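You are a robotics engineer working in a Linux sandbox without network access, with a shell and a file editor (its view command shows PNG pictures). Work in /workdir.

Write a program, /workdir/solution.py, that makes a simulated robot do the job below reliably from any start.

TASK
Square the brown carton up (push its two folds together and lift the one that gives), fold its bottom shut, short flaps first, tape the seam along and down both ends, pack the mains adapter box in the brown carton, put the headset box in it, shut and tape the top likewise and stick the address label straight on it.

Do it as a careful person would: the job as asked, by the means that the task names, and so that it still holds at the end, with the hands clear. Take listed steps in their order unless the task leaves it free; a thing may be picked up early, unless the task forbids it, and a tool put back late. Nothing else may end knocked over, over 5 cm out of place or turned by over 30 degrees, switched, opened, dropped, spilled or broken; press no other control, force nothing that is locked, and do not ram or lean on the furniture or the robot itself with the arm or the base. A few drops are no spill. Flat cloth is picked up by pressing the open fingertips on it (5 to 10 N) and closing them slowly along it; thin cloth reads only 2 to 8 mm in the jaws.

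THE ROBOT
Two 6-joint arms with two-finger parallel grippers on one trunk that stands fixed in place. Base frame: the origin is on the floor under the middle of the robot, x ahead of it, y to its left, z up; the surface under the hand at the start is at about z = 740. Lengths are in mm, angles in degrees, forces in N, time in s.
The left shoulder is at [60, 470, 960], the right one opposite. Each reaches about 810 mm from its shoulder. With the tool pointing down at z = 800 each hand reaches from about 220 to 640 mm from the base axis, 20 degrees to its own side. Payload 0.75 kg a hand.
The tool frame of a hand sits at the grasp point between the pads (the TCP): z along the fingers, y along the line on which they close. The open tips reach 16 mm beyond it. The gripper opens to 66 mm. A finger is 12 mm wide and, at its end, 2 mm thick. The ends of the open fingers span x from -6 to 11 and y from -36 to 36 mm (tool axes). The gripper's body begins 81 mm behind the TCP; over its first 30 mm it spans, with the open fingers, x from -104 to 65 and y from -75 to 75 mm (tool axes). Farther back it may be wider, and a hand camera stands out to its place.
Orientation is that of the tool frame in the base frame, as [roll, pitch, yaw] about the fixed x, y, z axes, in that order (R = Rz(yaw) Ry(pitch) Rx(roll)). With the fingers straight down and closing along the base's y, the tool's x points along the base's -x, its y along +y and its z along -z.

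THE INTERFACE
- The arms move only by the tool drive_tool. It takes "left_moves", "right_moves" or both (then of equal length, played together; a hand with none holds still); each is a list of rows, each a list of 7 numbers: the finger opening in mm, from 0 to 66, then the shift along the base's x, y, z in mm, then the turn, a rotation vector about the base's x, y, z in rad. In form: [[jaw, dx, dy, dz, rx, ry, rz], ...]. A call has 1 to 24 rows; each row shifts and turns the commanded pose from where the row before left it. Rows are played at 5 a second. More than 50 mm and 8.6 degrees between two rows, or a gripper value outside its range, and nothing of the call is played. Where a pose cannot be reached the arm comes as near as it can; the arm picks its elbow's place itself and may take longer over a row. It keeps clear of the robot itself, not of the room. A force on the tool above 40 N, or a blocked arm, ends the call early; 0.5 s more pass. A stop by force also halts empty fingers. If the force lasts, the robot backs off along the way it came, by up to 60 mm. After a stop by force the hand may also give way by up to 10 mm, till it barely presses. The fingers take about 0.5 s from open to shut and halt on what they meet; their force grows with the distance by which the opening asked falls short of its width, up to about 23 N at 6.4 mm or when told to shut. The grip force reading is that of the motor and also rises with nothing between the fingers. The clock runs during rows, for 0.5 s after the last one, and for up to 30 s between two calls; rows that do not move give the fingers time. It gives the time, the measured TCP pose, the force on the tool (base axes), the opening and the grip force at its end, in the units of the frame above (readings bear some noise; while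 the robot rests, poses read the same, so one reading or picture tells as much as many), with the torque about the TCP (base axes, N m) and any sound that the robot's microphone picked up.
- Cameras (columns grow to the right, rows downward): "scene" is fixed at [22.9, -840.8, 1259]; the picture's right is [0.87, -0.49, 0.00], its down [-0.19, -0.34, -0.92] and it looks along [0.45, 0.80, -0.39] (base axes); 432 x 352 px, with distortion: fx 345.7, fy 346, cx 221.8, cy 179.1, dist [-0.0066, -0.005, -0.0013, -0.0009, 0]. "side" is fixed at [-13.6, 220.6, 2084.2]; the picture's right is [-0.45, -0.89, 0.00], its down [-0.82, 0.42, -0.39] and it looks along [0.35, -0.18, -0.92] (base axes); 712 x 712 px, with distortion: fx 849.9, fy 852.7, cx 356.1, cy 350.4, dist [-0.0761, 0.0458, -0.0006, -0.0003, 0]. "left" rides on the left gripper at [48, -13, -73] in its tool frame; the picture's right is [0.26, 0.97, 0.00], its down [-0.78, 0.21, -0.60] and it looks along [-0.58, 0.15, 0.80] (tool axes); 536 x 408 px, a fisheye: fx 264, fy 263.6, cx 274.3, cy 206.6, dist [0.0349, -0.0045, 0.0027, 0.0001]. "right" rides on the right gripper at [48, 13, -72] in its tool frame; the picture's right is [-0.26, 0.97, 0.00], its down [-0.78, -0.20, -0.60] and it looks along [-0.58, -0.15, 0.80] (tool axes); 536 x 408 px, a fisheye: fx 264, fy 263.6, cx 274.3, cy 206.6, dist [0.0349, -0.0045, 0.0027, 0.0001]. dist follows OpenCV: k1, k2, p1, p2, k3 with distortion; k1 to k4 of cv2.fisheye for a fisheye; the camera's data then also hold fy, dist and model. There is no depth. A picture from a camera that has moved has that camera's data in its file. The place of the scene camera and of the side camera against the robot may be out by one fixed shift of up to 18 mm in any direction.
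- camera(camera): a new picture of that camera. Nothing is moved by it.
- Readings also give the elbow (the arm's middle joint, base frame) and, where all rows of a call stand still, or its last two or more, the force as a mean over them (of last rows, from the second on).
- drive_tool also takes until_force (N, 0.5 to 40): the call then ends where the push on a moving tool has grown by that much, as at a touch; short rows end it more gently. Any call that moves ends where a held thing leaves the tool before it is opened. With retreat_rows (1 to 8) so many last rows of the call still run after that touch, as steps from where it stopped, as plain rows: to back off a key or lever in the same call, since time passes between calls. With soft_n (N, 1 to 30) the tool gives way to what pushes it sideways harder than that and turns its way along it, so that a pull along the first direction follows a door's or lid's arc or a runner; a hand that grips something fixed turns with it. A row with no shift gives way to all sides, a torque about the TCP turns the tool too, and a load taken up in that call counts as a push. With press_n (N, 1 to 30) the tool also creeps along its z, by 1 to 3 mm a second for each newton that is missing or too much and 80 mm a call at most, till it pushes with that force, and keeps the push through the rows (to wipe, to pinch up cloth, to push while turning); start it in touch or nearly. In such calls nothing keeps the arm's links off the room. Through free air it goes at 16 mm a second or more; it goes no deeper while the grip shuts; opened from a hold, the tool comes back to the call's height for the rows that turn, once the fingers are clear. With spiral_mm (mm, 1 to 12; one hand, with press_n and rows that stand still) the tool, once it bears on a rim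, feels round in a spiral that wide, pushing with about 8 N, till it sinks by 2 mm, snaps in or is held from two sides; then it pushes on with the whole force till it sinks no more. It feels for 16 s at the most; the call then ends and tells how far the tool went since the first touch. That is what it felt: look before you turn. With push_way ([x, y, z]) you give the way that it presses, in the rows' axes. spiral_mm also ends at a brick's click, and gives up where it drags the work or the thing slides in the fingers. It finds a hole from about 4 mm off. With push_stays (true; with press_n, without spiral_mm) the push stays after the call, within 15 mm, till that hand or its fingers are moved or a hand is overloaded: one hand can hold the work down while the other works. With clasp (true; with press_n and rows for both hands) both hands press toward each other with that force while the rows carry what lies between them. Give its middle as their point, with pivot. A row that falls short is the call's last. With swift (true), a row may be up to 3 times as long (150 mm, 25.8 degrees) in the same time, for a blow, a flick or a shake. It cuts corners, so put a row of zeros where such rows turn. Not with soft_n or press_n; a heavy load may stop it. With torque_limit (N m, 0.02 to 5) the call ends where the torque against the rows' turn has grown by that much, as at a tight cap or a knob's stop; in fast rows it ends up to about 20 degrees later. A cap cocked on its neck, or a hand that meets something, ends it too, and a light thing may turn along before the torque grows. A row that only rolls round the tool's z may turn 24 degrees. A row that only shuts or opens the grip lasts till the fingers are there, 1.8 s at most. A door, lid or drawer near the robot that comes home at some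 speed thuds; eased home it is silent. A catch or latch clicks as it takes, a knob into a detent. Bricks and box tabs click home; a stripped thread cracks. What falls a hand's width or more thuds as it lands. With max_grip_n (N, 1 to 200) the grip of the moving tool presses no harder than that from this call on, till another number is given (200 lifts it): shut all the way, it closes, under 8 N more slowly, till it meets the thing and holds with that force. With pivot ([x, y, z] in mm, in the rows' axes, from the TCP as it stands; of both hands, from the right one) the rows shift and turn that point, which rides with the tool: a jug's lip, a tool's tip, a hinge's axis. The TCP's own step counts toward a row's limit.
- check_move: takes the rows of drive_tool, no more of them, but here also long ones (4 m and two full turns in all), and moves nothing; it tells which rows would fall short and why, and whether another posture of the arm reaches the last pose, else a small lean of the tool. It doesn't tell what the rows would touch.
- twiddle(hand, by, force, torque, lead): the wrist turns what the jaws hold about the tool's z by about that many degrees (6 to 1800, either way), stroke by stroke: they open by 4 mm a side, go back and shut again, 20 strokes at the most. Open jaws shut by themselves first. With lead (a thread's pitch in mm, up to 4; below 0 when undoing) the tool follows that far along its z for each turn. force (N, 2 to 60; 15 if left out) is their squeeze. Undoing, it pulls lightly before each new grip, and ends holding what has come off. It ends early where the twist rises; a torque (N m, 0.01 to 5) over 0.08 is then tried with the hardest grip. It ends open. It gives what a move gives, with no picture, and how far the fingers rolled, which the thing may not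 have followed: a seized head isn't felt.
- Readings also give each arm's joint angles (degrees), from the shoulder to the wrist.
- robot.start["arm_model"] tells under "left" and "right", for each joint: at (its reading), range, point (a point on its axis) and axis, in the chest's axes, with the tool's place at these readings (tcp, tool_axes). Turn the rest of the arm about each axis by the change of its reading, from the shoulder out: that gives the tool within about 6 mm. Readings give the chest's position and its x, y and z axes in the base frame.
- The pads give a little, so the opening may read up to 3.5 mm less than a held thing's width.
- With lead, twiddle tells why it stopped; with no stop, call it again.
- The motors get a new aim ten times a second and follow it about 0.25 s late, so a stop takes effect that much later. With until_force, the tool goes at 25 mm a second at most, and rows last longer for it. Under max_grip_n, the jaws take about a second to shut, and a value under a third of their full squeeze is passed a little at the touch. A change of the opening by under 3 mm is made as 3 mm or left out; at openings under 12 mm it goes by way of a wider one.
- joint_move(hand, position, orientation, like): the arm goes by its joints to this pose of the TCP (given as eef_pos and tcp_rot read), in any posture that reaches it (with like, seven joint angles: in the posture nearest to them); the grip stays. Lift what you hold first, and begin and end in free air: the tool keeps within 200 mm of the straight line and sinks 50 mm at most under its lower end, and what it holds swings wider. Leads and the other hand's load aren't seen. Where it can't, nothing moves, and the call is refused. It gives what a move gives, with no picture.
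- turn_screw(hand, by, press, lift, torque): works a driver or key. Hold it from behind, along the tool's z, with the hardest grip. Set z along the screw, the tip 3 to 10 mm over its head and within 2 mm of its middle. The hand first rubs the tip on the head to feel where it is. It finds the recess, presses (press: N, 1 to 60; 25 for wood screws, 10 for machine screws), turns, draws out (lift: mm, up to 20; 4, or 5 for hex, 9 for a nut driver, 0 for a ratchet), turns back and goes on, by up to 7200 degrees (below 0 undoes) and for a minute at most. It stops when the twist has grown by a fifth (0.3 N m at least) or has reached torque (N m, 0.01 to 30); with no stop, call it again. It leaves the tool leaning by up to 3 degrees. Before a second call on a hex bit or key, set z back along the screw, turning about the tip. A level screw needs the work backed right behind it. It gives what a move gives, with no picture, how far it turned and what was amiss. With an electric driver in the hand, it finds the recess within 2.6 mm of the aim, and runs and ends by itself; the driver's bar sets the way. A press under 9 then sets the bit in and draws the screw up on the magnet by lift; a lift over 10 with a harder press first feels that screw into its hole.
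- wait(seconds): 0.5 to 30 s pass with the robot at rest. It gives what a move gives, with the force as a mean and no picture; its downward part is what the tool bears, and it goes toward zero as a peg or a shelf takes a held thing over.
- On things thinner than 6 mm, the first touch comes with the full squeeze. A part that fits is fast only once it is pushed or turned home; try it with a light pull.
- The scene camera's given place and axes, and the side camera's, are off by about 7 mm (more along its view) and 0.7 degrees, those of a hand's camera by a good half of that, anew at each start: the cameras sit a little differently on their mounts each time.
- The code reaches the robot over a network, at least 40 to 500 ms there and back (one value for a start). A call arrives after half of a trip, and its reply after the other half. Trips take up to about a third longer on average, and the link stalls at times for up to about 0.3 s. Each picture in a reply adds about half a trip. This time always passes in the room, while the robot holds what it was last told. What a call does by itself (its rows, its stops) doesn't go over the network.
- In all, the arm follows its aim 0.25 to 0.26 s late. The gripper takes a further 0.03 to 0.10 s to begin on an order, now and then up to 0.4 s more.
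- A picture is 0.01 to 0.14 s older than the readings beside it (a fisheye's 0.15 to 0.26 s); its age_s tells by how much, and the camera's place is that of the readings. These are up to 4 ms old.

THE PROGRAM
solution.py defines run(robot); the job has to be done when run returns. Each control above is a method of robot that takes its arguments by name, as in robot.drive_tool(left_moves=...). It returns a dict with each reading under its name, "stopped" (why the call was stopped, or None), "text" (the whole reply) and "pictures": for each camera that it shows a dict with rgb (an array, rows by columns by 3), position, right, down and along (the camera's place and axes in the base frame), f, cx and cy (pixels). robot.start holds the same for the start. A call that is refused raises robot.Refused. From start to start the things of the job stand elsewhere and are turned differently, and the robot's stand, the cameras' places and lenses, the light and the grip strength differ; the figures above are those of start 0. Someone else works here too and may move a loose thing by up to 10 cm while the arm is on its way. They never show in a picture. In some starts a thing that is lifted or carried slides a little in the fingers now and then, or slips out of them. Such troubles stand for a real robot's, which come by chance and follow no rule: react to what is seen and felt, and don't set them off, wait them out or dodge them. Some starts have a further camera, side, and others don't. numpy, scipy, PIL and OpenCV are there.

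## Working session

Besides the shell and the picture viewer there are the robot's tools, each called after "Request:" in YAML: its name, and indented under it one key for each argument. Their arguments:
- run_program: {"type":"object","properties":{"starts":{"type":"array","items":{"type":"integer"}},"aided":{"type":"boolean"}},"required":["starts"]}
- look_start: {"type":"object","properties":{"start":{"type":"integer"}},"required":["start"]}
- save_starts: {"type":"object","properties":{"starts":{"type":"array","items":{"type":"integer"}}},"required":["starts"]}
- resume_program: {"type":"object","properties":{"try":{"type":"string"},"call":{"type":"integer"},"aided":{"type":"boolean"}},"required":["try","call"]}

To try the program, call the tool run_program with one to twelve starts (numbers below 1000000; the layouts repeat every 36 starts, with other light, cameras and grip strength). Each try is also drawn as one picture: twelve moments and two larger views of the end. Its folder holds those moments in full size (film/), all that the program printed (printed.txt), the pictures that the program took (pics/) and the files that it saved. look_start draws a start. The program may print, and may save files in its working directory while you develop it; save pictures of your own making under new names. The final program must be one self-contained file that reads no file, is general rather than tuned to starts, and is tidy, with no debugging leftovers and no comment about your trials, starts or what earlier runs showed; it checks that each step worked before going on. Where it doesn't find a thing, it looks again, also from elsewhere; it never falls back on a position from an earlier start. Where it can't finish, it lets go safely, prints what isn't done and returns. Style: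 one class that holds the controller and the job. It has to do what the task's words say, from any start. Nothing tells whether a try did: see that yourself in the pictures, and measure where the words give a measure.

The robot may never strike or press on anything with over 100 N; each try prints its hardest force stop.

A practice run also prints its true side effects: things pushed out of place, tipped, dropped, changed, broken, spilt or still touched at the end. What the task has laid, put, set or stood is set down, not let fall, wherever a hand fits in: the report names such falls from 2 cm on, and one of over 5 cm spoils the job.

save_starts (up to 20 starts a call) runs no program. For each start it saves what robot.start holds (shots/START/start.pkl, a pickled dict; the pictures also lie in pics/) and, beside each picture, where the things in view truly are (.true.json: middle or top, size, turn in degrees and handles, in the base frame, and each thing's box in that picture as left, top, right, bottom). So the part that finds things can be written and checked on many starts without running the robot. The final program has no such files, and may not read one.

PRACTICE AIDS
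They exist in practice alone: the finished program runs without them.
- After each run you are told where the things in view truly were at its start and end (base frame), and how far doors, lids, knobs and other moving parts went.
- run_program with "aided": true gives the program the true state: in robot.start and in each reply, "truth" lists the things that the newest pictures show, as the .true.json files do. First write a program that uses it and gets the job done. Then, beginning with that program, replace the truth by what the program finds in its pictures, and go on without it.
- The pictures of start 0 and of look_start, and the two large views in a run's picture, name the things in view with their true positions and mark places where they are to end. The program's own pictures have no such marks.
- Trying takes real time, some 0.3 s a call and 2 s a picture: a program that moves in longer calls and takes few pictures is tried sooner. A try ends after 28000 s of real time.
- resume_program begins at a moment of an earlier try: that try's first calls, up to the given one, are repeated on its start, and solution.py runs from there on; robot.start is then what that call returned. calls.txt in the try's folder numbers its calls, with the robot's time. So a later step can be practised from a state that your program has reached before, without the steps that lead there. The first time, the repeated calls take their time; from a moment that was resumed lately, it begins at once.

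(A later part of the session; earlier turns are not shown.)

```bash
cd /workdir; sed -n 1,420p src/main.py
```

```text
"""Erect, pack, tape and label the brown carton with two arms and the cameras on their hands.

Lengths are in mm, angles in degrees and forces in N, in the base frame unless said otherwise.
A place is (x, y, yaw). The carton's own frame has a along its seam (from the left hand's end to
the right hand's), b across it (away from the robot) and z up from the hinges of its upper flaps.
"""
import itertools
import math

import cv2
import numpy as np
from scipy.spatial.transform import Rotation


def vec(*values):
    return np.array(values, float)


def sin(angle):
    return math.sin(math.radians(angle))


def cos(angle):
    return math.cos(math.radians(angle))


def cross(a, b):
    return vec(a[1] * b[2] - a[2] * b[1], a[2] * b[0] - a[0] * b[2], a[0] * b[1] - a[1] * b[0])


def norm(v):
    return math.sqrt(v @ v)


def unit(v):
    return v / (norm(v) + 1e-12)


def heading(yaw):
    return vec(cos(yaw), sin(yaw), 0)


def lean(toward, tilt):
    """The direction that leans by tilt from straight down toward a level direction."""
    return toward * sin(tilt) - Z * cos(tilt)


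def rot(axis, angle):
    x, y, z = unit(axis)
    skew = np.array([[0, -z, y], [z, 0, -x], [-y, x, 0]])
    return EYE + sin(angle) * skew + (1 - cos(angle)) * skew @ skew


def rotvec(matrix):
    return Rotation.from_matrix(matrix).as_rotvec()


def frame(z, x):
    """The axes whose z is given and whose x lies as near as it can to the given one."""
    z = unit(z)
    x = unit(x - z * (x @ z))
    return np.array([x, cross(z, x), z]).T


def wrap(angle, period=360):
    return (angle + period / 2) % period - period / 2


def grid(*axes):
    return np.array(list(itertools.product(*axes)), float)


def disc(x, y, radius, *levels):
    return np.array([(x + radius * cos(a), y + radius * sin(a), z) for z in levels for a in range(0, 360, 12)])


def placed(points, place, z):
    return points @ rot(Z, place[2]).T + vec(place[0], place[1], z)


EYE, NOUGHT = np.eye(3), np.zeros(3)
X, Y, Z = EYE
HANDS = ("left", "right")
SIDE = {"left": -1, "right": 1}

# The arms: geometry, joint ranges and how far the soft joints give (degrees per N m).
SHOULDER = {"left": vec(60, 470, 960), "right": vec(60, -470, 960)}
UPPER_ARM, FOREARM, TOOL, REACH = 305.94, 300, 199.7, 599
LOWEST, HIGHEST = vec(-175, -104, 2, -175, -105, -175), vec(175, 70, 178, 175, 126, 175)
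COMPLIANCE = vec(0.6, 0.4, 0.35, 0.7, 0.7, 2.5)

# The hand, in its tool frame.
TIP, CORNER = vec(5, 0, 16), vec(8.7, 0, 16)
FINGER = np.array([(x, y, z) for xs, y, z in (((-1, 11), 2, 16), ((-8, 14), 7, 0), ((-16, 18), 13, -20),
                                              ((-32, -5, 22), 24, -52)) for x in xs], float)
FINGER_END = np.vstack([grid((-1, 8.7), (33, 34.1), (16,)), grid((-7.6, 16.8), (33, 46.9), (-20,))])
BODY = np.vstack([grid((-36, 22), range(-75, 76, 30), (-81, -111)), grid((-104, -70), (-22, 22), (-88, -125)),
                  grid((65,), (-26, 0, 26), (-70, -98)), grid((-28, 28), (-28, 28), (-150, -215))])

# Pictures are redrawn as by a pinhole camera; WOBBLE is how far a camera may be from where it is reckoned.
PICTURE, FOCAL, CENTRE = (720, 520), 240, vec(360, 260)
WOBBLE = vec(2.5, 2.5, 2.5, 0.35, 0.35, 0.35)

# The things. The carton's upper hinges are at SLEEVE while it stands on open flaps, else at UPRIGHT.
TABLE, SLEEVE, UPRIGHT = 740, 916, 842
CARTON, ADAPTER, HEADSET, LABEL, GUN = "carton", "mains adapter box", "headset box", "address label", "tape gun"
BOXES = {ADAPTER: ("teal", vec(100, 54, 36)), HEADSET: ("pink", vec(85, 52, 32))}
LABEL_Z, GUN_Z, GUN_WEIGHT = 815, 769, 4.3
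ROLLER, NOSE = vec(141, -51, 0), vec(153, -14, -29)
GUN_PARTS = [grid((-152, -25), (-26, -7), (-15, 15)), disc(35, 10, 35, 24.5)]
GUN_BODY = np.vstack([disc(35, 10, 53, -27, 27)[::3], grid((100, 153), (-63, -20), (-29, 29))])
# Room that each thing takes: middle, half sizes, corner radius and height, in its own frame.
SOLIDS = {ADAPTER: [(0, 0, 50, 27, 0, 36)], HEADSET: [(0, 0, 42.5, 26, 0, 32)],
          LABEL: [(26, 0, 59, 60, 0, 75), (0, 0, 57, 38, 0, 77)],
          GUN: [(-88, -16, 66, 11, 0, 46), (35, 10, 0, 0, 53, 60), (110, -35, 43, 28, 0, 58)]}


class Packer:
    """The controller and the job."""

    def __init__(self, robot):
        self.robot = robot
        self.reading = robot.start
        self.heard = ""
        self.offset = {hand: np.zeros(6) for hand in HANDS}
        self.goal, self.aim, self.sent, self.push, self.drift, self.lens, self.mount, self.tint = ({} for _ in range(8))
        self.jaw, self.held = dict.fromkeys(HANDS, 66.0), dict.fromkeys(HANDS)
        for hand in HANDS:
            self.resync(hand)
            self.set_up_camera(hand)
        self.trial = None
        self.things, self.plan = {}, {}
        self.edge, self.free, self.backdrop = None, None, None
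        self.top, self.carton, self.along, self.across = None, None, X, Y
        self.grip = None

    # ---------------------------------------------------------------- kinematics

    @staticmethod
    def links(hand, q):
        """The tool's position and axes, and each joint's axis and a point on it."""
        side, shoulder = SIDE[hand], SHOULDER[hand]
        base = rot(Z, side * q[0])
        elbow = shoulder + base @ rot(Y, q[1]) @ vec(60, 0, 300)
        fore = base @ rot(Y, q[1] + q[2])
        wrist = elbow + FOREARM * fore[:, 2]
        rolled = fore @ rot(Z, side * q[3])
        axes = rolled @ rot(Y, q[4]) @ rot(Z, side * q[5])
        joints = np.array([side * Z, base[:, 1], base[:, 1], side * fore[:, 2], rolled[:, 1], side * axes[:, 2]])
        return wrist + TOOL * axes[:, 2], axes, joints, np.array([shoulder, shoulder, elbow, wrist, wrist, wrist])

    def tool(self, hand, q=None):
        """The tool's position and axes at these joint angles, or where it is aimed."""
        return self.links(hand, self.aim[hand] if q is None else q)[:2]

    def joints(self, hand):
        return np.delete(vec(*self.reading[hand + "_joint angles"]), 2) + self.offset[hand]

    def fingertip(self, hand):
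        position, axes = self.tool(hand, self.joints(hand))
        return position + axes @ TIP

    def gap(self, hand):
        return self.reading[hand + "_finger_gap"]

    def margin(self, hand, q):
        read = q - self.offset[hand]
        return min((read - LOWEST).min(), (HIGHEST - read).min())

    def solve(self, hand, point, axes, part, like=None):
        """Joint angles that bring a part of the tool to a point, and by how much the tool had to lean for it."""
        side, outward, lever = SIDE[hand], point - SHOULDER[hand], part + TOOL * Z
        for slack in range(26):
            leant = rot(cross(axes @ lever, outward), slack) @ axes if slack else axes
            wrist = outward - leant @ lever
            far = norm(wrist)
            if not 100 < far < REACH:
                continue
            turn, rise = np.degrees([math.atan2(wrist[1], wrist[0]), math.acos(wrist[2] / far)])
            upper = math.degrees(math.acos((UPPER_ARM ** 2 + far ** 2 - FOREARM ** 2) / (2 * UPPER_ARM * far)))
            lower = math.degrees(math.acos((FOREARM ** 2 + far ** 2 - UPPER_ARM ** 2) / (2 * FOREARM * far)))
            m = (rot(Z, turn) @ rot(Y, rise + lower)).T @ leant
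            postures = [np.r_[side * turn, rise - upper - 11.31, upper + lower + 11.31, np.degrees(
                [side * math.atan2(s * m[1, 2], s * m[0, 2]), s * math.acos(max(-1, min(1, m[2, 2]))),
                 side * math.atan2(s * m[2, 1], -s * m[2, 0])])] for s in ((1,) if like is None else (1, -1))]
            q = postures[0] if like is None else min(postures, key=lambda p: np.abs(p - like).sum())
            if self.margin(hand, q) > 1:
                return q, slack
        raise RuntimeError(f"the {hand} arm cannot reach {point.round()}")

    def command(self, hand, q, push):
        """The pose to command so that the soft joints come to q against weight, friction and a push."""
        position, axes, joints, points = self.links(hand, q)

        def torques(point, force):
            return (np.cross(point - points, force) * joints).sum(1) / 1000

        weight = sum(torques(point, -10 * mass * Z) * (np.arange(6) <= last) for mass, point, last in
                     ((1.0, points[2], 1), (0.6, points[3], 2), (0.9, points[3] + 80 * axes[:, 2], 5)))
        bend = COMPLIANCE * (torques(position, push[:3]) + joints @ push[3:])
        friction = vec(0.32, 0.2, 0.28, 0.15, 0.15, 0.33) + abs(weight) * vec(0, 0.058, 0.055, 0, 0, 0)
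        sag = -weight * vec(0, 0.13, 0.12, 0.6, 0.6, 0)
        if hand == "right" and self.grip is not None:
            load = COMPLIANCE * torques(position + axes @ vec(52, 0, 45), GUN_WEIGHT * Z)
            sag, friction = sag + load, friction + 0.15 * abs(load)
        change = q - self.aim[hand] + 0.3 * (bend - COMPLIANCE * (
            torques(position, self.push[hand][:3]) + joints @ self.push[hand][3:]))
        self.drift[hand] = np.clip(self.drift[hand] + change / 0.1, -1, 1)
        self.aim[hand], self.push[hand] = q, push
        return self.tool(hand, q - self.offset[hand] + bend + sag + friction * self.drift[hand])

    # ---------------------------------------------------------------- moving

    @staticmethod
    def pose(point, axes, jaw, force=NOUGHT, part=TIP):
        """A waypoint that brings a part of the tool to a point and pushes there with a force."""
        return point, axes, part, jaw, force

    def shifted(self, hand, shift, jaw=None):
        point, axes, part, opening, _ = self.goal[hand]
        return point + shift, axes, part, opening if jaw is None else jaw, NOUGHT

    def lag(self, hand):
        """The way from where the hand's working part is to where it is aimed."""
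        if self.trial is not None:
            return NOUGHT
        position, axes = self.tool(hand, self.joints(hand))
        return self.goal[hand][0] - position - axes @ self.goal[hand][2]

    def note(self, reply):
        self.reading = reply
        self.heard += reply.get("heard") or ""

    def resync(self, hand):
        self.aim[hand], self.push[hand], self.drift[hand] = self.joints(hand), np.zeros(6), np.zeros(6)
        self.sent[hand] = self.tool(hand, self.aim[hand] - self.offset[hand])
        self.goal[hand] = self.pose(*self.tool(hand), self.jaw[hand], part=NOUGHT)

    def anchor(self, hand, waypoint):
        """Go to a pose in free air by an absolute move, from which later rows are counted."""
        position, axes = self.sent[hand] = self.command(hand, self.solve(hand, *waypoint[:3])[0], np.zeros(6))
        self.goal[hand], read = waypoint, self.aim[hand] - self.offset[hand]
        self.note(self.robot.joint_move(
            hand=hand, position=position.tolist(), like=np.insert(read, 2, 0).tolist(),
            orientation=Rotation.from_matrix(axes).as_euler("xyz", degrees=True).tolist()))

    def play(self, paths, **options):
        """Drive the hands through lists of (joint angles, jaw, push)."""
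        for first in range(0, max(map(len, paths.values())), 24):
            rows = {hand + "_moves": [self.row(hand, *point) for point in path[first:first + 24]]
                    for hand, path in paths.items()}
            self.note(self.robot.drive_tool(**rows, **options))
            trouble = self.reading["stopped"] or next((key for key in self.reading if "out of reach" in key), None)
            if trouble:
                for hand in HANDS:
                    self.resync(hand)
                raise RuntimeError(f"a move was cut short ({trouble})")

    def row(self, hand, q, jaw, push):
        position, axes = self.command(hand, q, push)
        was_position, was_axes = self.sent[hand]
        shift, turn = position - was_position, rotvec(axes @ was_axes.T)
        shift, turn = unit(shift) * min(norm(shift), 49.5), unit(turn) * min(norm(turn), 0.149)
        self.sent[hand] = was_position + shift, Rotation.from_rotvec(turn).as_matrix() @ was_axes
        self.jaw[hand] = jaw
        return [float(jaw), *shift.tolist(), *turn.tolist()]

    def move(self, left=None, right=None, step=30, turn=6, **options):
        """Move one hand or both along straight lines through waypoints, by about step mm a row."""
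        routes = {hand: route if isinstance(route, list) else [route]
                  for hand, route in zip(HANDS, (left, right)) if route is not None}
        if self.trial is not None:
            for hand, route in routes.items():
                for waypoint in route:
                    self.imagine(hand, waypoint, self.aim[hand])
            return
        last = {hand: self.goal[hand] for hand in routes}
        paths = {hand: [(self.aim[hand],)] for hand in routes}
        for goals in zip(*routes.values()):
            legs = {hand: (last[hand], goal, rotvec(goal[1] @ last[hand][1].T)) for hand, goal in zip(routes, goals)}
            count = math.ceil(max(max(norm(b[0] - b[1] @ b[2] - a[0] + a[1] @ a[2]) / step, norm(b[4] - a[4]) / 2.5,
                                      math.degrees(norm(spin)) / turn, 1) for a, b, spin in legs.values()) - 1e-6)
            for hand, (a, b, spin) in legs.items():
                for t in np.arange(1, count + 1) / count:
                    point, part, force = (a[i] + t * (b[i] - a[i]) for i in (0, 2, 4))
                    axes = rot(spin, t * math.degrees(norm(spin))) @ a[1]
                    q = self.solve(hand, point, axes, part, paths[hand][-1][0])[0]
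                    self.expect(np.abs(q - paths[hand][-1][0]).max() < 60, f"the {hand} wrist would whirl round")
                    paths[hand].append((q, b[3], np.r_[force, cross(axes @ part, force) / 1000]))
                last[hand] = b
        self.goal.update(last)
        self.play({hand: path[1:] for hand, path in paths.items()}, **options)

    def both(self, waypoint, stages, **options):
        """Move both hands through waypoint(hand, *stage) for each stage."""
        self.move(*([waypoint(hand, *stage) for stage in stages] for hand in HANDS), **options)

    def swing(self, left=None, right=None):
        """Go by the joints through free air, arching over what stands in the way."""
        goals = {hand: goal for hand, goal in zip(HANDS, (left, right)) if goal is not None}
        if self.trial is not None:
            for hand, goal in goals.items():
                self.imagine(hand, goal, None)
            return
        curves = {hand: self.arch(hand, self.solve(hand, *goal[:3])[0]) for hand, goal in goals.items()}
        count = 1
        for hand, curve in curves.items():
            qs = np.array([curve(t) for t in np.linspace(0, 1, 13)])
            poses = [self.tool(hand, q) for q in qs]
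            count = max(count, 12 * np.abs(np.diff(qs, axis=0)).max() / 9, *(
                12 * max(norm(b[0] - a[0]) / 34, norm(rotvec(b[1] @ a[1].T)) / 0.12) for a, b in zip(poses, poses[1:])))
        times = np.arange(1, math.ceil(count) + 1) / math.ceil(count)
        self.goal.update(goals)
        self.play({hand: [(curve(t), goals[hand][3], np.zeros(6)) for t in times] for hand, curve in curves.items()})

    def arch(self, hand, goal):
        start = self.aim[hand]

        def curve(height):
            return lambda t: start + t * (goal - start) - vec(0, height * sin(180 * t), 0, 0, 0, 0)

        def cost(height):
            points = np.vstack([self.hand_points(hand, curve(height)(t), 66) for t in np.linspace(0.1, 0.9, 9)])
            return 0.3 * height + sum(max(0, 30 - room) for room in self.clearances(points, True).values())

        return curve(min(range(0, 25, 4), key=cost))

    def settle(self):
        self.note(self.robot.wait(seconds=0.5))

    def rest_pose(self, hand):
        return self.pose(vec(300, -300 * SIDE[hand], 1040), frame(-Z, -heading(45 * SIDE[hand])), 66)

    @staticmethod
    def expect(condition, trouble):
        if not condition:
            raise RuntimeError(trouble)

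    # ---------------------------------------------------------------- planning

    def hand_points(self, hand, q, jaw):
        position, axes = self.tool(hand, q)
        finger = FINGER + Y * jaw / 2
        points = [BODY, finger, finger * vec(1, -1, 1)]
        if hand == "right" and self.grip is not None:
            points.append((GUN_BODY - self.grip[0]) @ self.grip[1])
        return position + np.vstack(points) @ axes.T

    def clearances(self, points, with_carton=False):
        """How far a cloud of points keeps from each thing, the robot's stand and the leaflet."""
        solids = {name: (place, SOLIDS[name]) for name, place in self.things.items()}
        solids["stand"] = vec(0, 0, 0), [(0, 0, 182, 700, 0, 88), (60, 470, 0, 0, 130, 260), (60, -470, 0, 0, 130, 260)]
        if with_carton and self.carton is not None:
            corners = (np.vstack([part for _, part in self.carton_shape(self.carton)]) - self.at(0, 0, 0))
            halves = np.abs(corners @ self.along).max(), np.abs(corners @ self.across).max()
            solids[CARTON] = self.carton, [(0, 0, *halves, 0, corners[:, 2].max() + self.at(0, 0, 0)[2] - TABLE)]
        room = {}
        for name, (place, parts) in solids.items():
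            local = (points - vec(place[0], place[1], TABLE)) @ rot(Z, place[2])
            room[name] = math.inf
            for u, v, half_u, half_v, radius, height in parts:
                out = np.abs(local[:, :2] - (u, v)) - (half_u, half_v)
                aside = np.hypot(*np.maximum(out, 0).T) + np.minimum(out.max(1), 0) - radius
                above = local[:, 2] - height
                apart = np.hypot(np.maximum(aside, 0), np.maximum(above, 0)) + np.minimum(np.maximum(aside, above), 0)
                room[name] = min(room[name], apart.min())
        if self.backdrop is not None:
            foot = np.interp(points[:, 1], *self.backdrop)
            room["leaflet"] = np.maximum(foot + 0.33 * (points[:, 2] - TABLE) - points[:, 0], points[:, 2] - 1010).min()
        return room

    def imagine(self, hand, waypoint, like):
        q, slack = self.solve(hand, *waypoint[:3], like)
        self.aim[hand], self.goal[hand] = q, waypoint
        strain = slack + max(0, 6 - self.margin(hand, q)) + 0.7 * max(0, 11 - abs(q[4]))
        self.expect(strain < self.trial["limit"] and (like is None or np.abs(q - like).max() < 120), "too awkward")
        self.trial["strain"] = max(self.trial["strain"], strain)
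        self.trial["points"].append(self.hand_points(hand, q, waypoint[3]))

    def rehearse(self, motion, limit=math.inf, ignore=(), with_carton=False):
        """Go through a motion in thought: how awkward and cramped it is, and the room that it takes."""
        kept = dict(self.aim), dict(self.goal), dict(self.held), self.top, self.carton, self.grip
        self.trial = trial = {"strain": 0, "limit": limit, "points": []}
        try:
            motion()
            points = np.vstack(trial["points"])
            cost = trial["strain"]
            for name, room in self.clearances(points, with_carton).items():
                if name in ignore:
                    cost += 2 * (name in BOXES and room < 12)
                else:
                    cost += max(0, (3 if name == "stand" else 15) - room)
            return cost, points
        except RuntimeError:
            return math.inf, None
        finally:
            self.trial, (self.aim, self.goal, self.held, top, carton, self.grip) = None, kept
            self.assume(carton, top)

    def choose(self, options, motion, dislike=lambda option: 0, **rehearsal):
        """The option with which a motion goes best, and the room that the motion then takes."""
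        best = math.inf, None, None
        for option in sorted(options, key=dislike):
            if dislike(option) >= best[0]:
                break
            cost, points = self.rehearse(lambda: motion(option), best[0] - dislike(option), **rehearsal)
            if cost + dislike(option) < best[0]:
                best = cost + dislike(option), option, points
        self.expect(best[0] < math.inf, "there is no way within the arms' reach")
        return best[1:]

    def assume(self, carton, top):
        """Take the carton to be at (x, y, yaw, skew and its near, right, far and left flaps' angles)."""
        self.top = top
        self.carton = None if carton is None else np.r_[carton, np.zeros(8 - len(carton))]
        if carton is not None:
            self.along, self.across = heading(carton[2]), heading(carton[2] + 90)
        if self.trial is not None:
            blend = np.linspace(0, 1, 9)[:, None, None]
            for _, part in self.carton_shape(self.carton):
```

```bash
cd /workdir; sed -n 420,800p src/main.py
```

```text
            for _, part in self.carton_shape(self.carton):
                self.trial["points"].append((part[:4] * blend + part[4:] * (1 - blend)).reshape(-1, 3))

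    def at(self, a, b, z):
        return vec(*self.carton[:2], (self.top or TABLE) + z) + a * self.along + b * self.across

    # ---------------------------------------------------------------- seeing

    def set_up_camera(self, hand):
        picture = self.robot.start["pictures"][hand]
        axes = Rotation.from_euler("xyz", self.robot.start[hand + "_tcp_rot"], degrees=True).as_matrix()
        self.mount[hand] = (axes.T @ (vec(*picture["position"]) - self.robot.start[hand + "_eef_pos"]),
                            axes.T @ np.array([picture["right"], picture["down"], picture["along"]]).T)
        lens = np.array([[picture["f"], 0, picture["cx"]], [0, picture["fy"], picture["cy"]], [0, 0, 1]])
        pinhole = np.array([[FOCAL, 0, CENTRE[0]], [0, FOCAL, CENTRE[1]], [0, 0, 1]])
        self.lens[hand] = cv2.fisheye.initUndistortRectifyMap(lens, vec(*picture["dist"]), EYE, pinhole, PICTURE,
                                                              cv2.CV_16SC2)

    def viewpoint(self, hand, target, yaw, tilt, distance, roll=0):
        """A pose from which the hand's camera sees a target clear of the fingers."""
        camera = target - distance * lean(heading(yaw), tilt)
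        outward = (camera - SHOULDER[hand]) * vec(1, 1, 0)
        camera -= unit(outward) * max(0, norm(outward) - math.sqrt(560 ** 2 - (camera[2] - 830) ** 2))
        axes = frame(target - camera, -heading(yaw)) @ rot(Z, roll) @ rot(Y, 15)
        return self.pose(camera, axes, 66, part=self.mount[hand][0])

    def snap(self, *hands):
        """New views: hue (log red and blue over green) and log brightness, each against the table's."""
        self.settle()
        views = []
        for hand in hands:
            rgb = self.robot.camera(camera=hand)["pictures"][hand]["rgb"]
            views.append(self.develop(hand, rgb, self.joints(hand) - self.offset[hand]))
        return views

    def develop(self, hand, rgb, read):
        flat = cv2.remap(np.ascontiguousarray(rgb), *self.lens[hand], cv2.INTER_LINEAR)
        red, green, blue = cv2.split(np.log(cv2.GaussianBlur(flat.astype(np.float32), (0, 0), 0.8) + 4))
        hue = np.stack([red - green, blue - green, np.maximum(np.maximum(red, green), blue)])
        if hand not in self.tint:
            greens = hue[:, (hue[0] < -0.05) & (hue[1] < -0.05) & (hue[2] > 4)]
            self.expect(greens.shape[1] > 3000, "the table is not in view")
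            tint = np.median(greens, 1)
            for _ in range(4):
                tint = np.median(greens[:, np.hypot(greens[0] - tint[0], greens[1] - tint[1]) < 0.08], 1)
            self.tint[hand] = tint.astype(np.float32)[:, None, None]
        return {"hand": hand, "read": read, "hue": hue - self.tint[hand], "colour": None}

    @staticmethod
    def colour(view, name):
        """A map that is 1 where a view has a colour, -1 where it has not and 0 on the dark robot."""
        if view["colour"] != name:
            r, b, light = view["hue"]
            leads = {"table": lambda: (0.1 - r, r + 0.3, 0.13 - b, b + 0.2),
                     "card": lambda: (r - b - 0.31, 0.12 - b, r - 0.12),
                     "orange": lambda: (r - b - 0.76, r - 0.2, -0.2 - b),
                     "blue": lambda: (b - r - 0.3, b - 0.2),
                     "teal": lambda: ((-r - 0.35) / 2, 0.38 - b),
                     "pink": lambda: ((r - 0.55) / 2, b - 0.25),
                     "dark": lambda: (-0.3 * (light + 0.7),),
                     "white": lambda: (light / 2 + 0.02, r - 0.07, 0.35 - r, b + 0.03, 0.35 - b)}[name]()
            level = np.clip(10 * np.minimum.reduce(leads), -1, 1)
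            if name in ("teal", "pink", "white"):
                level = cv2.morphologyEx(level, cv2.MORPH_CLOSE, cv2.getStructuringElement(cv2.MORPH_ELLIPSE, (9, 9)))
            if name not in ("white", "dark"):
                level[(light < -1.9) | ((light < -0.5) & (abs(r - 0.19) < 0.13) & (abs(b - 0.15) < 0.17))] = 0
            view.update(colour=name, level=level)
        return view["level"]

    def eye(self, view, error=np.zeros(12)):
        """A view's camera position and axes, given further errors of the joints and of the mount."""
        hand = view["hand"]
        position, axes = self.tool(hand, view["read"] + self.offset[hand] + error[:6])
        place, turn = self.remounted(hand, error[6:])
        return position + axes @ place, axes @ turn

    def remounted(self, hand, error):
        """A camera's place and axes on its hand, shifted and turned about the fingertips."""
        place, turn = self.mount[hand]
        twist = rot(error[3:], norm(error[3:]))
        return TIP + twist @ (place - TIP) + error[:3], twist @ turn

    @staticmethod
    def project(points, eye, wobble=np.zeros(6)):
        seen = (points - eye[0]) @ eye[1] @ rot(wobble[3:], norm(wobble[3:])) + wobble[:3]
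        return np.clip(CENTRE + FOCAL * seen[:, :2] / np.maximum(seen[:, 2:], 5), -4000, 4000)

    @staticmethod
    def outlines(parts, pixels):
        """For each colour of a shape: its silhouette, and the corners round each of its parts."""
        result, first = {}, 0
        for colour, part in parts:
            hull = first + cv2.convexHull(pixels[first:first + len(part)].astype(np.float32), returnPoints=False)[:, 0]
            if colour not in result:
                result[colour] = np.zeros(PICTURE[::-1], np.uint8), []
            cv2.fillConvexPoly(result[colour][0], np.round(8 * pixels[hull]).astype(np.int32), 1, shift=3)
            result[colour][1].append(hull)
            first += len(part)
        return result

    def coverage(self, views, parts):
        """Pixels of a shape's silhouette that have its colour, less those that have not."""
        points, total = np.vstack([part for _, part in parts]), 0
        for view in views:
            for colour, (mask, _) in self.outlines(parts, self.project(points, self.eye(view))).items():
                total += cv2.mean(self.colour(view, colour), mask)[0] * cv2.countNonZero(mask)
        return total

    def edges(self, view, parts, pixels, reach):
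        """Samples along a silhouette: two corners, the blend, the normal, and the way to the seen edge."""
        samples = []
        for colour, (mask, hulls) in self.outlines(parts, pixels).items():
            a, b = np.concatenate(hulls), np.concatenate([np.roll(hull, -1) for hull in hulls])
            length = np.hypot(*(pixels[b] - pixels[a]).T)
            count = np.minimum(length / 7 + 0.7, 80).astype(int)
            k = np.repeat(np.arange(len(a)), count)
            t = ((np.arange(len(k)) - (np.cumsum(count) - count)[k] + 0.5) / count[k])[:, None]
            a, b = a[k], b[k]
            point = pixels[a] * (1 - t) + pixels[b] * t
            normal = (pixels[b] - pixels[a])[:, ::-1] * (1, -1) / length[k, None]
            keep = np.flatnonzero((np.abs(point - CENTRE) < CENTRE - 6).all(1))
            for way in (2, 5):
                beyond = np.round(point[keep] + way * normal[keep]).astype(int)
                keep = keep[mask[beyond[:, 1], beyond[:, 0]] == 0]
            if not len(keep):
                continue
            steps = np.arange(-reach - 3, reach + 4)
            line = (point[keep, None] + steps[:, None] * normal[keep, None]).astype(np.float32)
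            level = cv2.remap(self.colour(view, colour), line, None, cv2.INTER_LINEAR)
            inner, outer = level[:, 3:-4], level[:, 4:-3]
            crossing = (inner > 0) & (outer <= 0) & (level[:, :-7] > 0.3) & (level[:, 7:] < -0.3)
            way = np.where(crossing, steps[3:-4] + inner / np.maximum(inner - outer, 1e-6), np.inf)
            way = way[np.arange(len(way)), np.abs(way).argmin(1)]
            known = np.isfinite(way) | (np.abs(level[:, [reach, reach + 6]]) > 0.3).all(1)
            samples.append(np.column_stack([a[keep], b[keep], t[keep], normal[keep], way])[known])
        return np.vstack(samples) if samples else np.zeros((0, 6))

    def fit(self, views, shape, guess, spread, reaches=(24, 14, 8, 5, 4, 4), eye=None, wobble=1):
        """Fit shape(values) to the edges in the views. Gives the values, and how many edge samples
        agree with them and what share that is."""
        size = len(guess)
        spread = np.r_[spread, np.tile(wobble * WOBBLE, len(views))]
        guess, moved = np.r_[guess, np.zeros(6 * len(views))], np.zeros(len(spread))
        for reach in reaches:
            values = guess + moved * spread
            trials = np.vstack([values + 0.01 * np.diag(spread), values])
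            parts = shape(values[:size])
            clouds = [np.vstack([part for _, part in shape(trial[:size])]) for trial in trials[:size]]
            cloud, slopes, ways, looked = np.vstack([part for _, part in parts]), [], [], 0
            for i, view in enumerate(views):
                own = slice(size + 6 * i, size + 6 * i + 6)
                camera = eye(view, values) if eye else self.eye(view)
                pixels = self.project(cloud, camera, values[own])
                samples = self.edges(view, parts, pixels, reach)
                looked += len(samples)
                samples = samples[np.isfinite(samples[:, 5])]
                a, b, t = samples[:, 0].astype(int), samples[:, 1].astype(int), samples[:, 2:3]
                slope = np.zeros((len(samples), len(values)))
                for j in (*range(size), *range(own.start, own.stop)):
                    shift = self.project(clouds[j] if j < size else cloud, eye(view, trials[j]) if eye else camera,
                                         trials[j, own]) - pixels
                    slope[:, j] = 100 * ((shift[a] * (1 - t) + shift[b] * t) * samples[:, 3:5]).sum(1)
                slopes.append(slope)
                ways.append(samples[:, 5])
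            slope, way, step = np.vstack(slopes), np.concatenate(ways), np.zeros(len(values))
            for scale in (reach, reach / 2, reach / 3, reach / 4):
                weighted = slope.T / (1 + ((way - slope @ step) / scale) ** 2) / max(2, reach / 2) ** 2
                step = np.linalg.solve(weighted @ slope + np.eye(len(values)), weighted @ way - moved)
            moved += step
        agree = int((np.abs(way - slope @ step) < 2).sum())
        return (guess + moved * spread)[:size], agree, agree / max(looked, 1)

    def locate(self, views, shape, guesses, spread, tries=3):
        """The best fit that starts from one of the most promising guesses."""
        guesses = sorted(guesses, key=lambda guess: -self.coverage(views, shape(guess)))[:tries]
        fits = [self.fit(views, shape, guess, spread) for guess in guesses]
        return max(fits, key=lambda fit: fit[1] * fit[2] ** 2, default=(None, 0, 0))

    def blobs(self, views, colour, z, least, most):
        """The middles of patches of a colour that, at height z, have an area within bounds."""
        found = []
        for view in views:
            count, _, stats, middles = cv2.connectedComponentsWithStats((self.colour(view, colour) > 0).astype(np.uint8))
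            position, axes = self.eye(view)
            for area, middle in zip(stats[1:count, 4], middles[1:]):
                ray = axes @ np.r_[(middle - CENTRE) / FOCAL, 1]
                if area > 60 and ray[2] < -0.4:
                    depth = (z - position[2]) / ray[2]
                    point = (position + depth * ray)[:2]
                    if (least < area * (depth / FOCAL) ** 2 / -ray[2] < most and 170 < point[0] < 800
                            and -800 < point[1] < 520 and all(norm(point - other) > 25 for other in found)):
                        found.append(point)
        return found

    def carton_shape(self, carton):
        """The carton's walls and flaps; with no top height it lies on a long wall."""
        x, y, yaw, skew = carton[:4]
        long, short = 110 * X, 75 * heading(skew)
        corners, unit_block, parts = (-long - short, long - short, long + short, short - long), grid(*[(0, 1)] * 3), []
        for i, fold in enumerate(carton[4:8]):
            a, b, half = corners[i], corners[(i + 1) % 4], 46.5 if i % 2 else 50.5
            run = unit(b - a)
            out = cross(run, Z)
            wall = np.array([b - a + 2 * run, 3.5 * out, (2 * half + (5 * (i % 2) + 1) * (self.top == UPRIGHT)) * -Z])
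            parts.append(a - run + half * Z + unit_block @ wall)
            for up, angle in ((Z, fold), (-Z, 0))[:1 if self.top == UPRIGHT else 2]:
                face = cos(angle) * out + sin(angle) * up
                flap = np.array([b - a - 7 * run, 3.5 * face, 75 * (cos(angle) * up - sin(angle) * out)])
                parts.append(a + 3.5 * run + 1.75 * (out - face) + half * up + unit_block @ flap)
        if self.top == UPRIGHT:
            parts.append(corners[0] - 51 * Z + unit_block @ np.array([2 * long, 2 * short, 3.5 * Z]))
        if self.top is None:
            axes, middle = rot(Z, yaw) @ rot(X, 90), vec(x, y, TABLE + 3.5 + 75 * sin(skew))
        else:
            axes, middle = rot(Z, yaw), vec(x, y, self.top - 50.5)
        return [("card", middle + part @ axes.T) for part in parts]

    @staticmethod
    def thing_shape(name, place, floor=TABLE):
        if name == GUN:
            return [("blue", placed(part, place, GUN_Z)) for part in GUN_PARTS]
        if name == LABEL:
            return [("white", placed(grid((-57, 57), (-38, 38), (0,)), place, LABEL_Z + floor - TABLE))]
        colour, size = BOXES[name]
        return [(colour, placed(grid((-0.5, 0.5), (-0.5, 0.5), (0, 1)) * size, place, floor))]

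    def find(self, name, views, near=None, floor=TABLE):
        """The place of a box, the label or the gun in these views, or None."""
        def shape(place):
            return self.thing_shape(name, place, floor)

        if near is not None:
            place, agree, share = self.fit(views, shape, near, vec(20, 20, 12))
            if agree > 15 and share > 0.75:
                return place
        if name == GUN:
            guesses = [np.r_[middle - (rot(Z, yaw) @ vec(35, 10, 0))[:2], yaw]
                       for middle in self.blobs(views, "blue", GUN_Z + 24, 1500, 6000) for yaw in range(-180, 180, 10)]
        else:
            colour, z = ("white", LABEL_Z + floor - TABLE) if name == LABEL else (BOXES[name][0], floor + 25)
            guesses = [np.r_[middle, yaw] for middle in self.blobs(views, colour, z, 2000, 12000)
                       for yaw in range(-90, 90, 15)]
        if near is not None:
            guesses = [guess for guess in guesses if norm(guess[:2] - near[:2]) < 180]
        place, agree, share = self.locate(views, shape, guesses, vec(20, 20, 12), 6 if name == LABEL else 3)
        return place if agree > 15 and share > 0.6 else None

    def calibrate(self, views):
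        """Find the errors of the joint readings and camera mounts from views of the flat carton."""
        def shape(values):
            return self.carton_shape(np.r_[values[:3], 2, np.zeros(4)])

        def eye(view, values):
            return self.eye(view, values[3:15] if view["hand"] == "left" else values[15:27])

        for hand in HANDS:
            shift, agree, _ = self.fit(
                [view for view in views if view["hand"] == hand],
                lambda _: [("dark", FINGER_END), ("dark", FINGER_END * vec(1, -1, 1))], np.zeros(3), vec(4, 4, 4),
                (30, 24, 14, 8, 5, 4), lambda _, values: self.remounted(hand, np.r_[values[:3], 0, 0, 0]), 0.05)
            self.expect(agree > 100, f"the {hand} camera does not show the fingers")
            self.mount[hand] = self.remounted(hand, np.r_[shift, 0, 0, 0])
        errors = vec(1.2, 0.4, 0.5, 3, 3, 3, 0.4, 0.4, 0.4, 0.4, 0.4, 0.4)
        values, agree, share = self.fit(views, shape, np.r_[self.carton[:3], np.zeros(24)],
                                        np.r_[40, 40, 10, errors, errors], (50, 40, 28, 18, 12, 8, 5, 4, 4), eye)
        self.expect(agree > 200 and share > 0.7, "the flat carton's outline is not clear")
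        for hand, error in zip(HANDS, values[3:].reshape(2, 12)):
            self.mount[hand] = self.remounted(hand, error[6:])
            self.offset[hand], self.aim[hand] = self.offset[hand] + error[:6], self.aim[hand] + error[:6]
        self.assume(np.r_[values[:3], 2], None)

    def find_flat_carton(self, views):
        def shape(place):
            return self.carton_shape(np.r_[place, 2, np.zeros(4)])

        guesses = [np.r_[middle + shift, yaw] for middle in self.blobs(views, "card", TABLE, 20000, 130000)
                   for shift in grid((-40, 0, 40), (-40, 0, 40)) for yaw in range(-170, 0, 20)]
        self.expect(guesses, "the carton is not in view")
        self.assume(np.r_[max(guesses, key=lambda guess: self.coverage(views, shape(guess))), 2], None)

    def map_table(self, views):
        """Find the table's front edge, its bare parts and the foot of what stands at its back."""
        xs, ys = np.arange(100, 900, 10), np.arange(-800, 560, 10)
        cells, votes = grid(xs, ys, (TABLE,)), []
        for view in views:
            eye = self.eye(view)
            pixels = np.where(((cells - eye[0]) @ eye[1][:, 2:] > 20), self.project(cells, eye), -9)
            votes.append(cv2.remap(self.colour(view, "table"), pixels.reshape(len(xs), -1, 2).astype(np.float32), None,
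                                   cv2.INTER_LINEAR))
        votes = np.array(votes)
        bare = cv2.morphologyEx((votes.max(0) > 0.5).astype(np.uint8), cv2.MORPH_OPEN, np.ones((3, 3), np.uint8))
        columns = bare.sum(0) > 8
        self.expect(columns.any(), "the table is not in view")
        self.edge = float(np.percentile(xs[bare.argmax(0)][columns], 30))
        self.free = cells[cv2.distanceTransform(bare, cv2.DIST_L2, 5).ravel() > 5, :2]
        hidden = (bare == 0) & (votes.sum(0) < -0.5) & (xs[:, None] > self.edge + 300) & columns
        corners = np.vstack([part for _, part in self.carton_shape(self.carton)])[:, :2]
        for middle, radius in [(self.carton[:2], 0)] + [(place[:2], 110) for place in self.things.values()]:
            hidden &= (np.hypot(*(cells[:, :2] - middle).T) > radius).reshape(hidden.shape)
        hidden = hidden.astype(np.uint8)
        outline = cv2.convexHull(((corners - (xs[0], ys[0])) / 10)[:, ::-1].round().astype(np.int32))
        cv2.fillConvexPoly(hidden, outline, 0)
        hidden = cv2.morphologyEx(hidden, cv2.MORPH_OPEN, np.ones((5, 7), np.uint8))
        self.backdrop = ys, np.where(hidden.any(0), xs[hidden.argmax(0)] - 5, 1000)

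    def survey(self):
        """Look over the table, calibrate the arms on the flat carton and find the things."""
        views = []
        for hand in HANDS:
            self.anchor(hand, self.viewpoint(hand, vec(420, -190 * SIDE[hand], TABLE), 15 * SIDE[hand], 15, 410))
        views += self.snap(*HANDS)
        self.find_flat_carton(views)
        middle = self.at(0, 0, 0)
        for left, right in (((vec(560, 100, TABLE), -30, 25, 400), (vec(470, -520, TABLE), 0, 15, 400)),
                            ((middle, -80, 42, 420), (vec(640, -330, TABLE), 15, 32, 400)),
                            ((vec(620, -60, TABLE), -35, 42, 430), (middle, 85, 42, 420)),
                            ((middle, -50, 32, 380, 55), (middle, 75, 35, 400, -55)),
                            ((middle, -85, 38, 400, -50), (middle, 40, 25, 360, 50))):
            self.swing(self.viewpoint("left", *left), self.viewpoint("right", *right))
            views += self.snap(*HANDS)
        self.calibrate(views)
        for name in (ADAPTER, HEADSET, LABEL, GUN):
            place = self.find(name, views)
            if place is not None:
                self.things[name] = place
        self.map_table(views)

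    def viewpoints(self, hands, target, distance, tilt, change=0):
        """Poses from which hands see a target from their own side, or from so far round it."""
        poses = {}
        for hand in hands:
            way = target - SHOULDER[hand]
            poses[hand] = self.viewpoint(hand, target, math.degrees(math.atan2(way[1], way[0])) + SIDE[hand] * change,
                                         tilt, distance)
        return poses

    def fit_carton(self, views, skew=2, long=2, short=2):
        """Fit the carton, given the doubt about its skew and flaps; search widely if that fits badly."""
        spread, reaches = vec(20, 20, 8, skew, long, short, long, short), (36, 24, 14, 8, 5, 4, 4)
        fits, guess = [self.fit(views, self.carton_shape, self.carton, spread, reaches)], self.carton
        if fits[0][2] < 0.85:
            sweeps = [np.pad(grid(*[range(-100, 101, 25)] * 2, (-20, 0, 20)), ((0, 0), (0, 5)))]
            sweeps += [np.outer(range(-90, 91, 15), np.eye(8)[i]) for i in range(3, 8) if spread[i] > 5]
            for steps in 2 * sweeps:
                guess = max((option for option in guess + steps if option[3] > -5 and -50 < min(option[4:])
                             and max(option[3:]) < 100), default=guess,
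                            key=lambda option: self.coverage(views, self.carton_shape(option)) - 5 * norm(option - self.carton))
            fits.append(self.fit(views, self.carton_shape, guess, spread, reaches))
        return max(fits, key=lambda fit: fit[1] * fit[2] ** 2)

    def look_at_carton(self, hands=HANDS, **doubt):
        """Measure the carton, and look from elsewhere as long as it is unclear."""
        target, views = self.at(0, 0, -20 if self.top else 30), []
        for change in (0, 30, -25):
            self.swing(**self.viewpoints(hands, target, 370, 42, change))
            views += self.snap(*hands)
            if len(views) > 1:
                carton, agree, share = self.fit_carton(views, **doubt)
                if agree > 80 and share > 0.7:
                    self.assume(carton, self.top)
                    return views
        raise RuntimeError("the carton does not look as it should")

    def glance(self, hands=HANDS, **doubt):
        """Make sure, from where the hands hover, that the carton is still there."""
        if self.trial is None:
            carton, agree, share = self.fit_carton(self.snap(*hands), **doubt)
            self.expect(agree > 30 and share > 0.6 and norm(carton[:2] - self.carton[:2]) < 30, "the carton has moved")
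            self.assume(carton, self.top)

    def look_for(self, name, hand):
        """Find a thing again: from where the hand is, then from above its last place, then all about."""
        last = self.things.get(name)
        spots = [] if last is None else [None, last[:2]]
        for spot in spots + [vec(x, -y * SIDE[hand]) for x, y in ((380, 300), (560, 300), (420, 60), (420, 540))]:
            if spot is not None:
                self.swing(**self.viewpoints([hand], vec(*spot, TABLE), 380, 15))
            place = self.find(name, self.snap(hand), last)
            if place is not None:
                self.things[name] = place
                return last is not None and norm(place[:2] - last[:2]) < 12 and abs(wrap(place[2] - last[2], 180)) < 8
```

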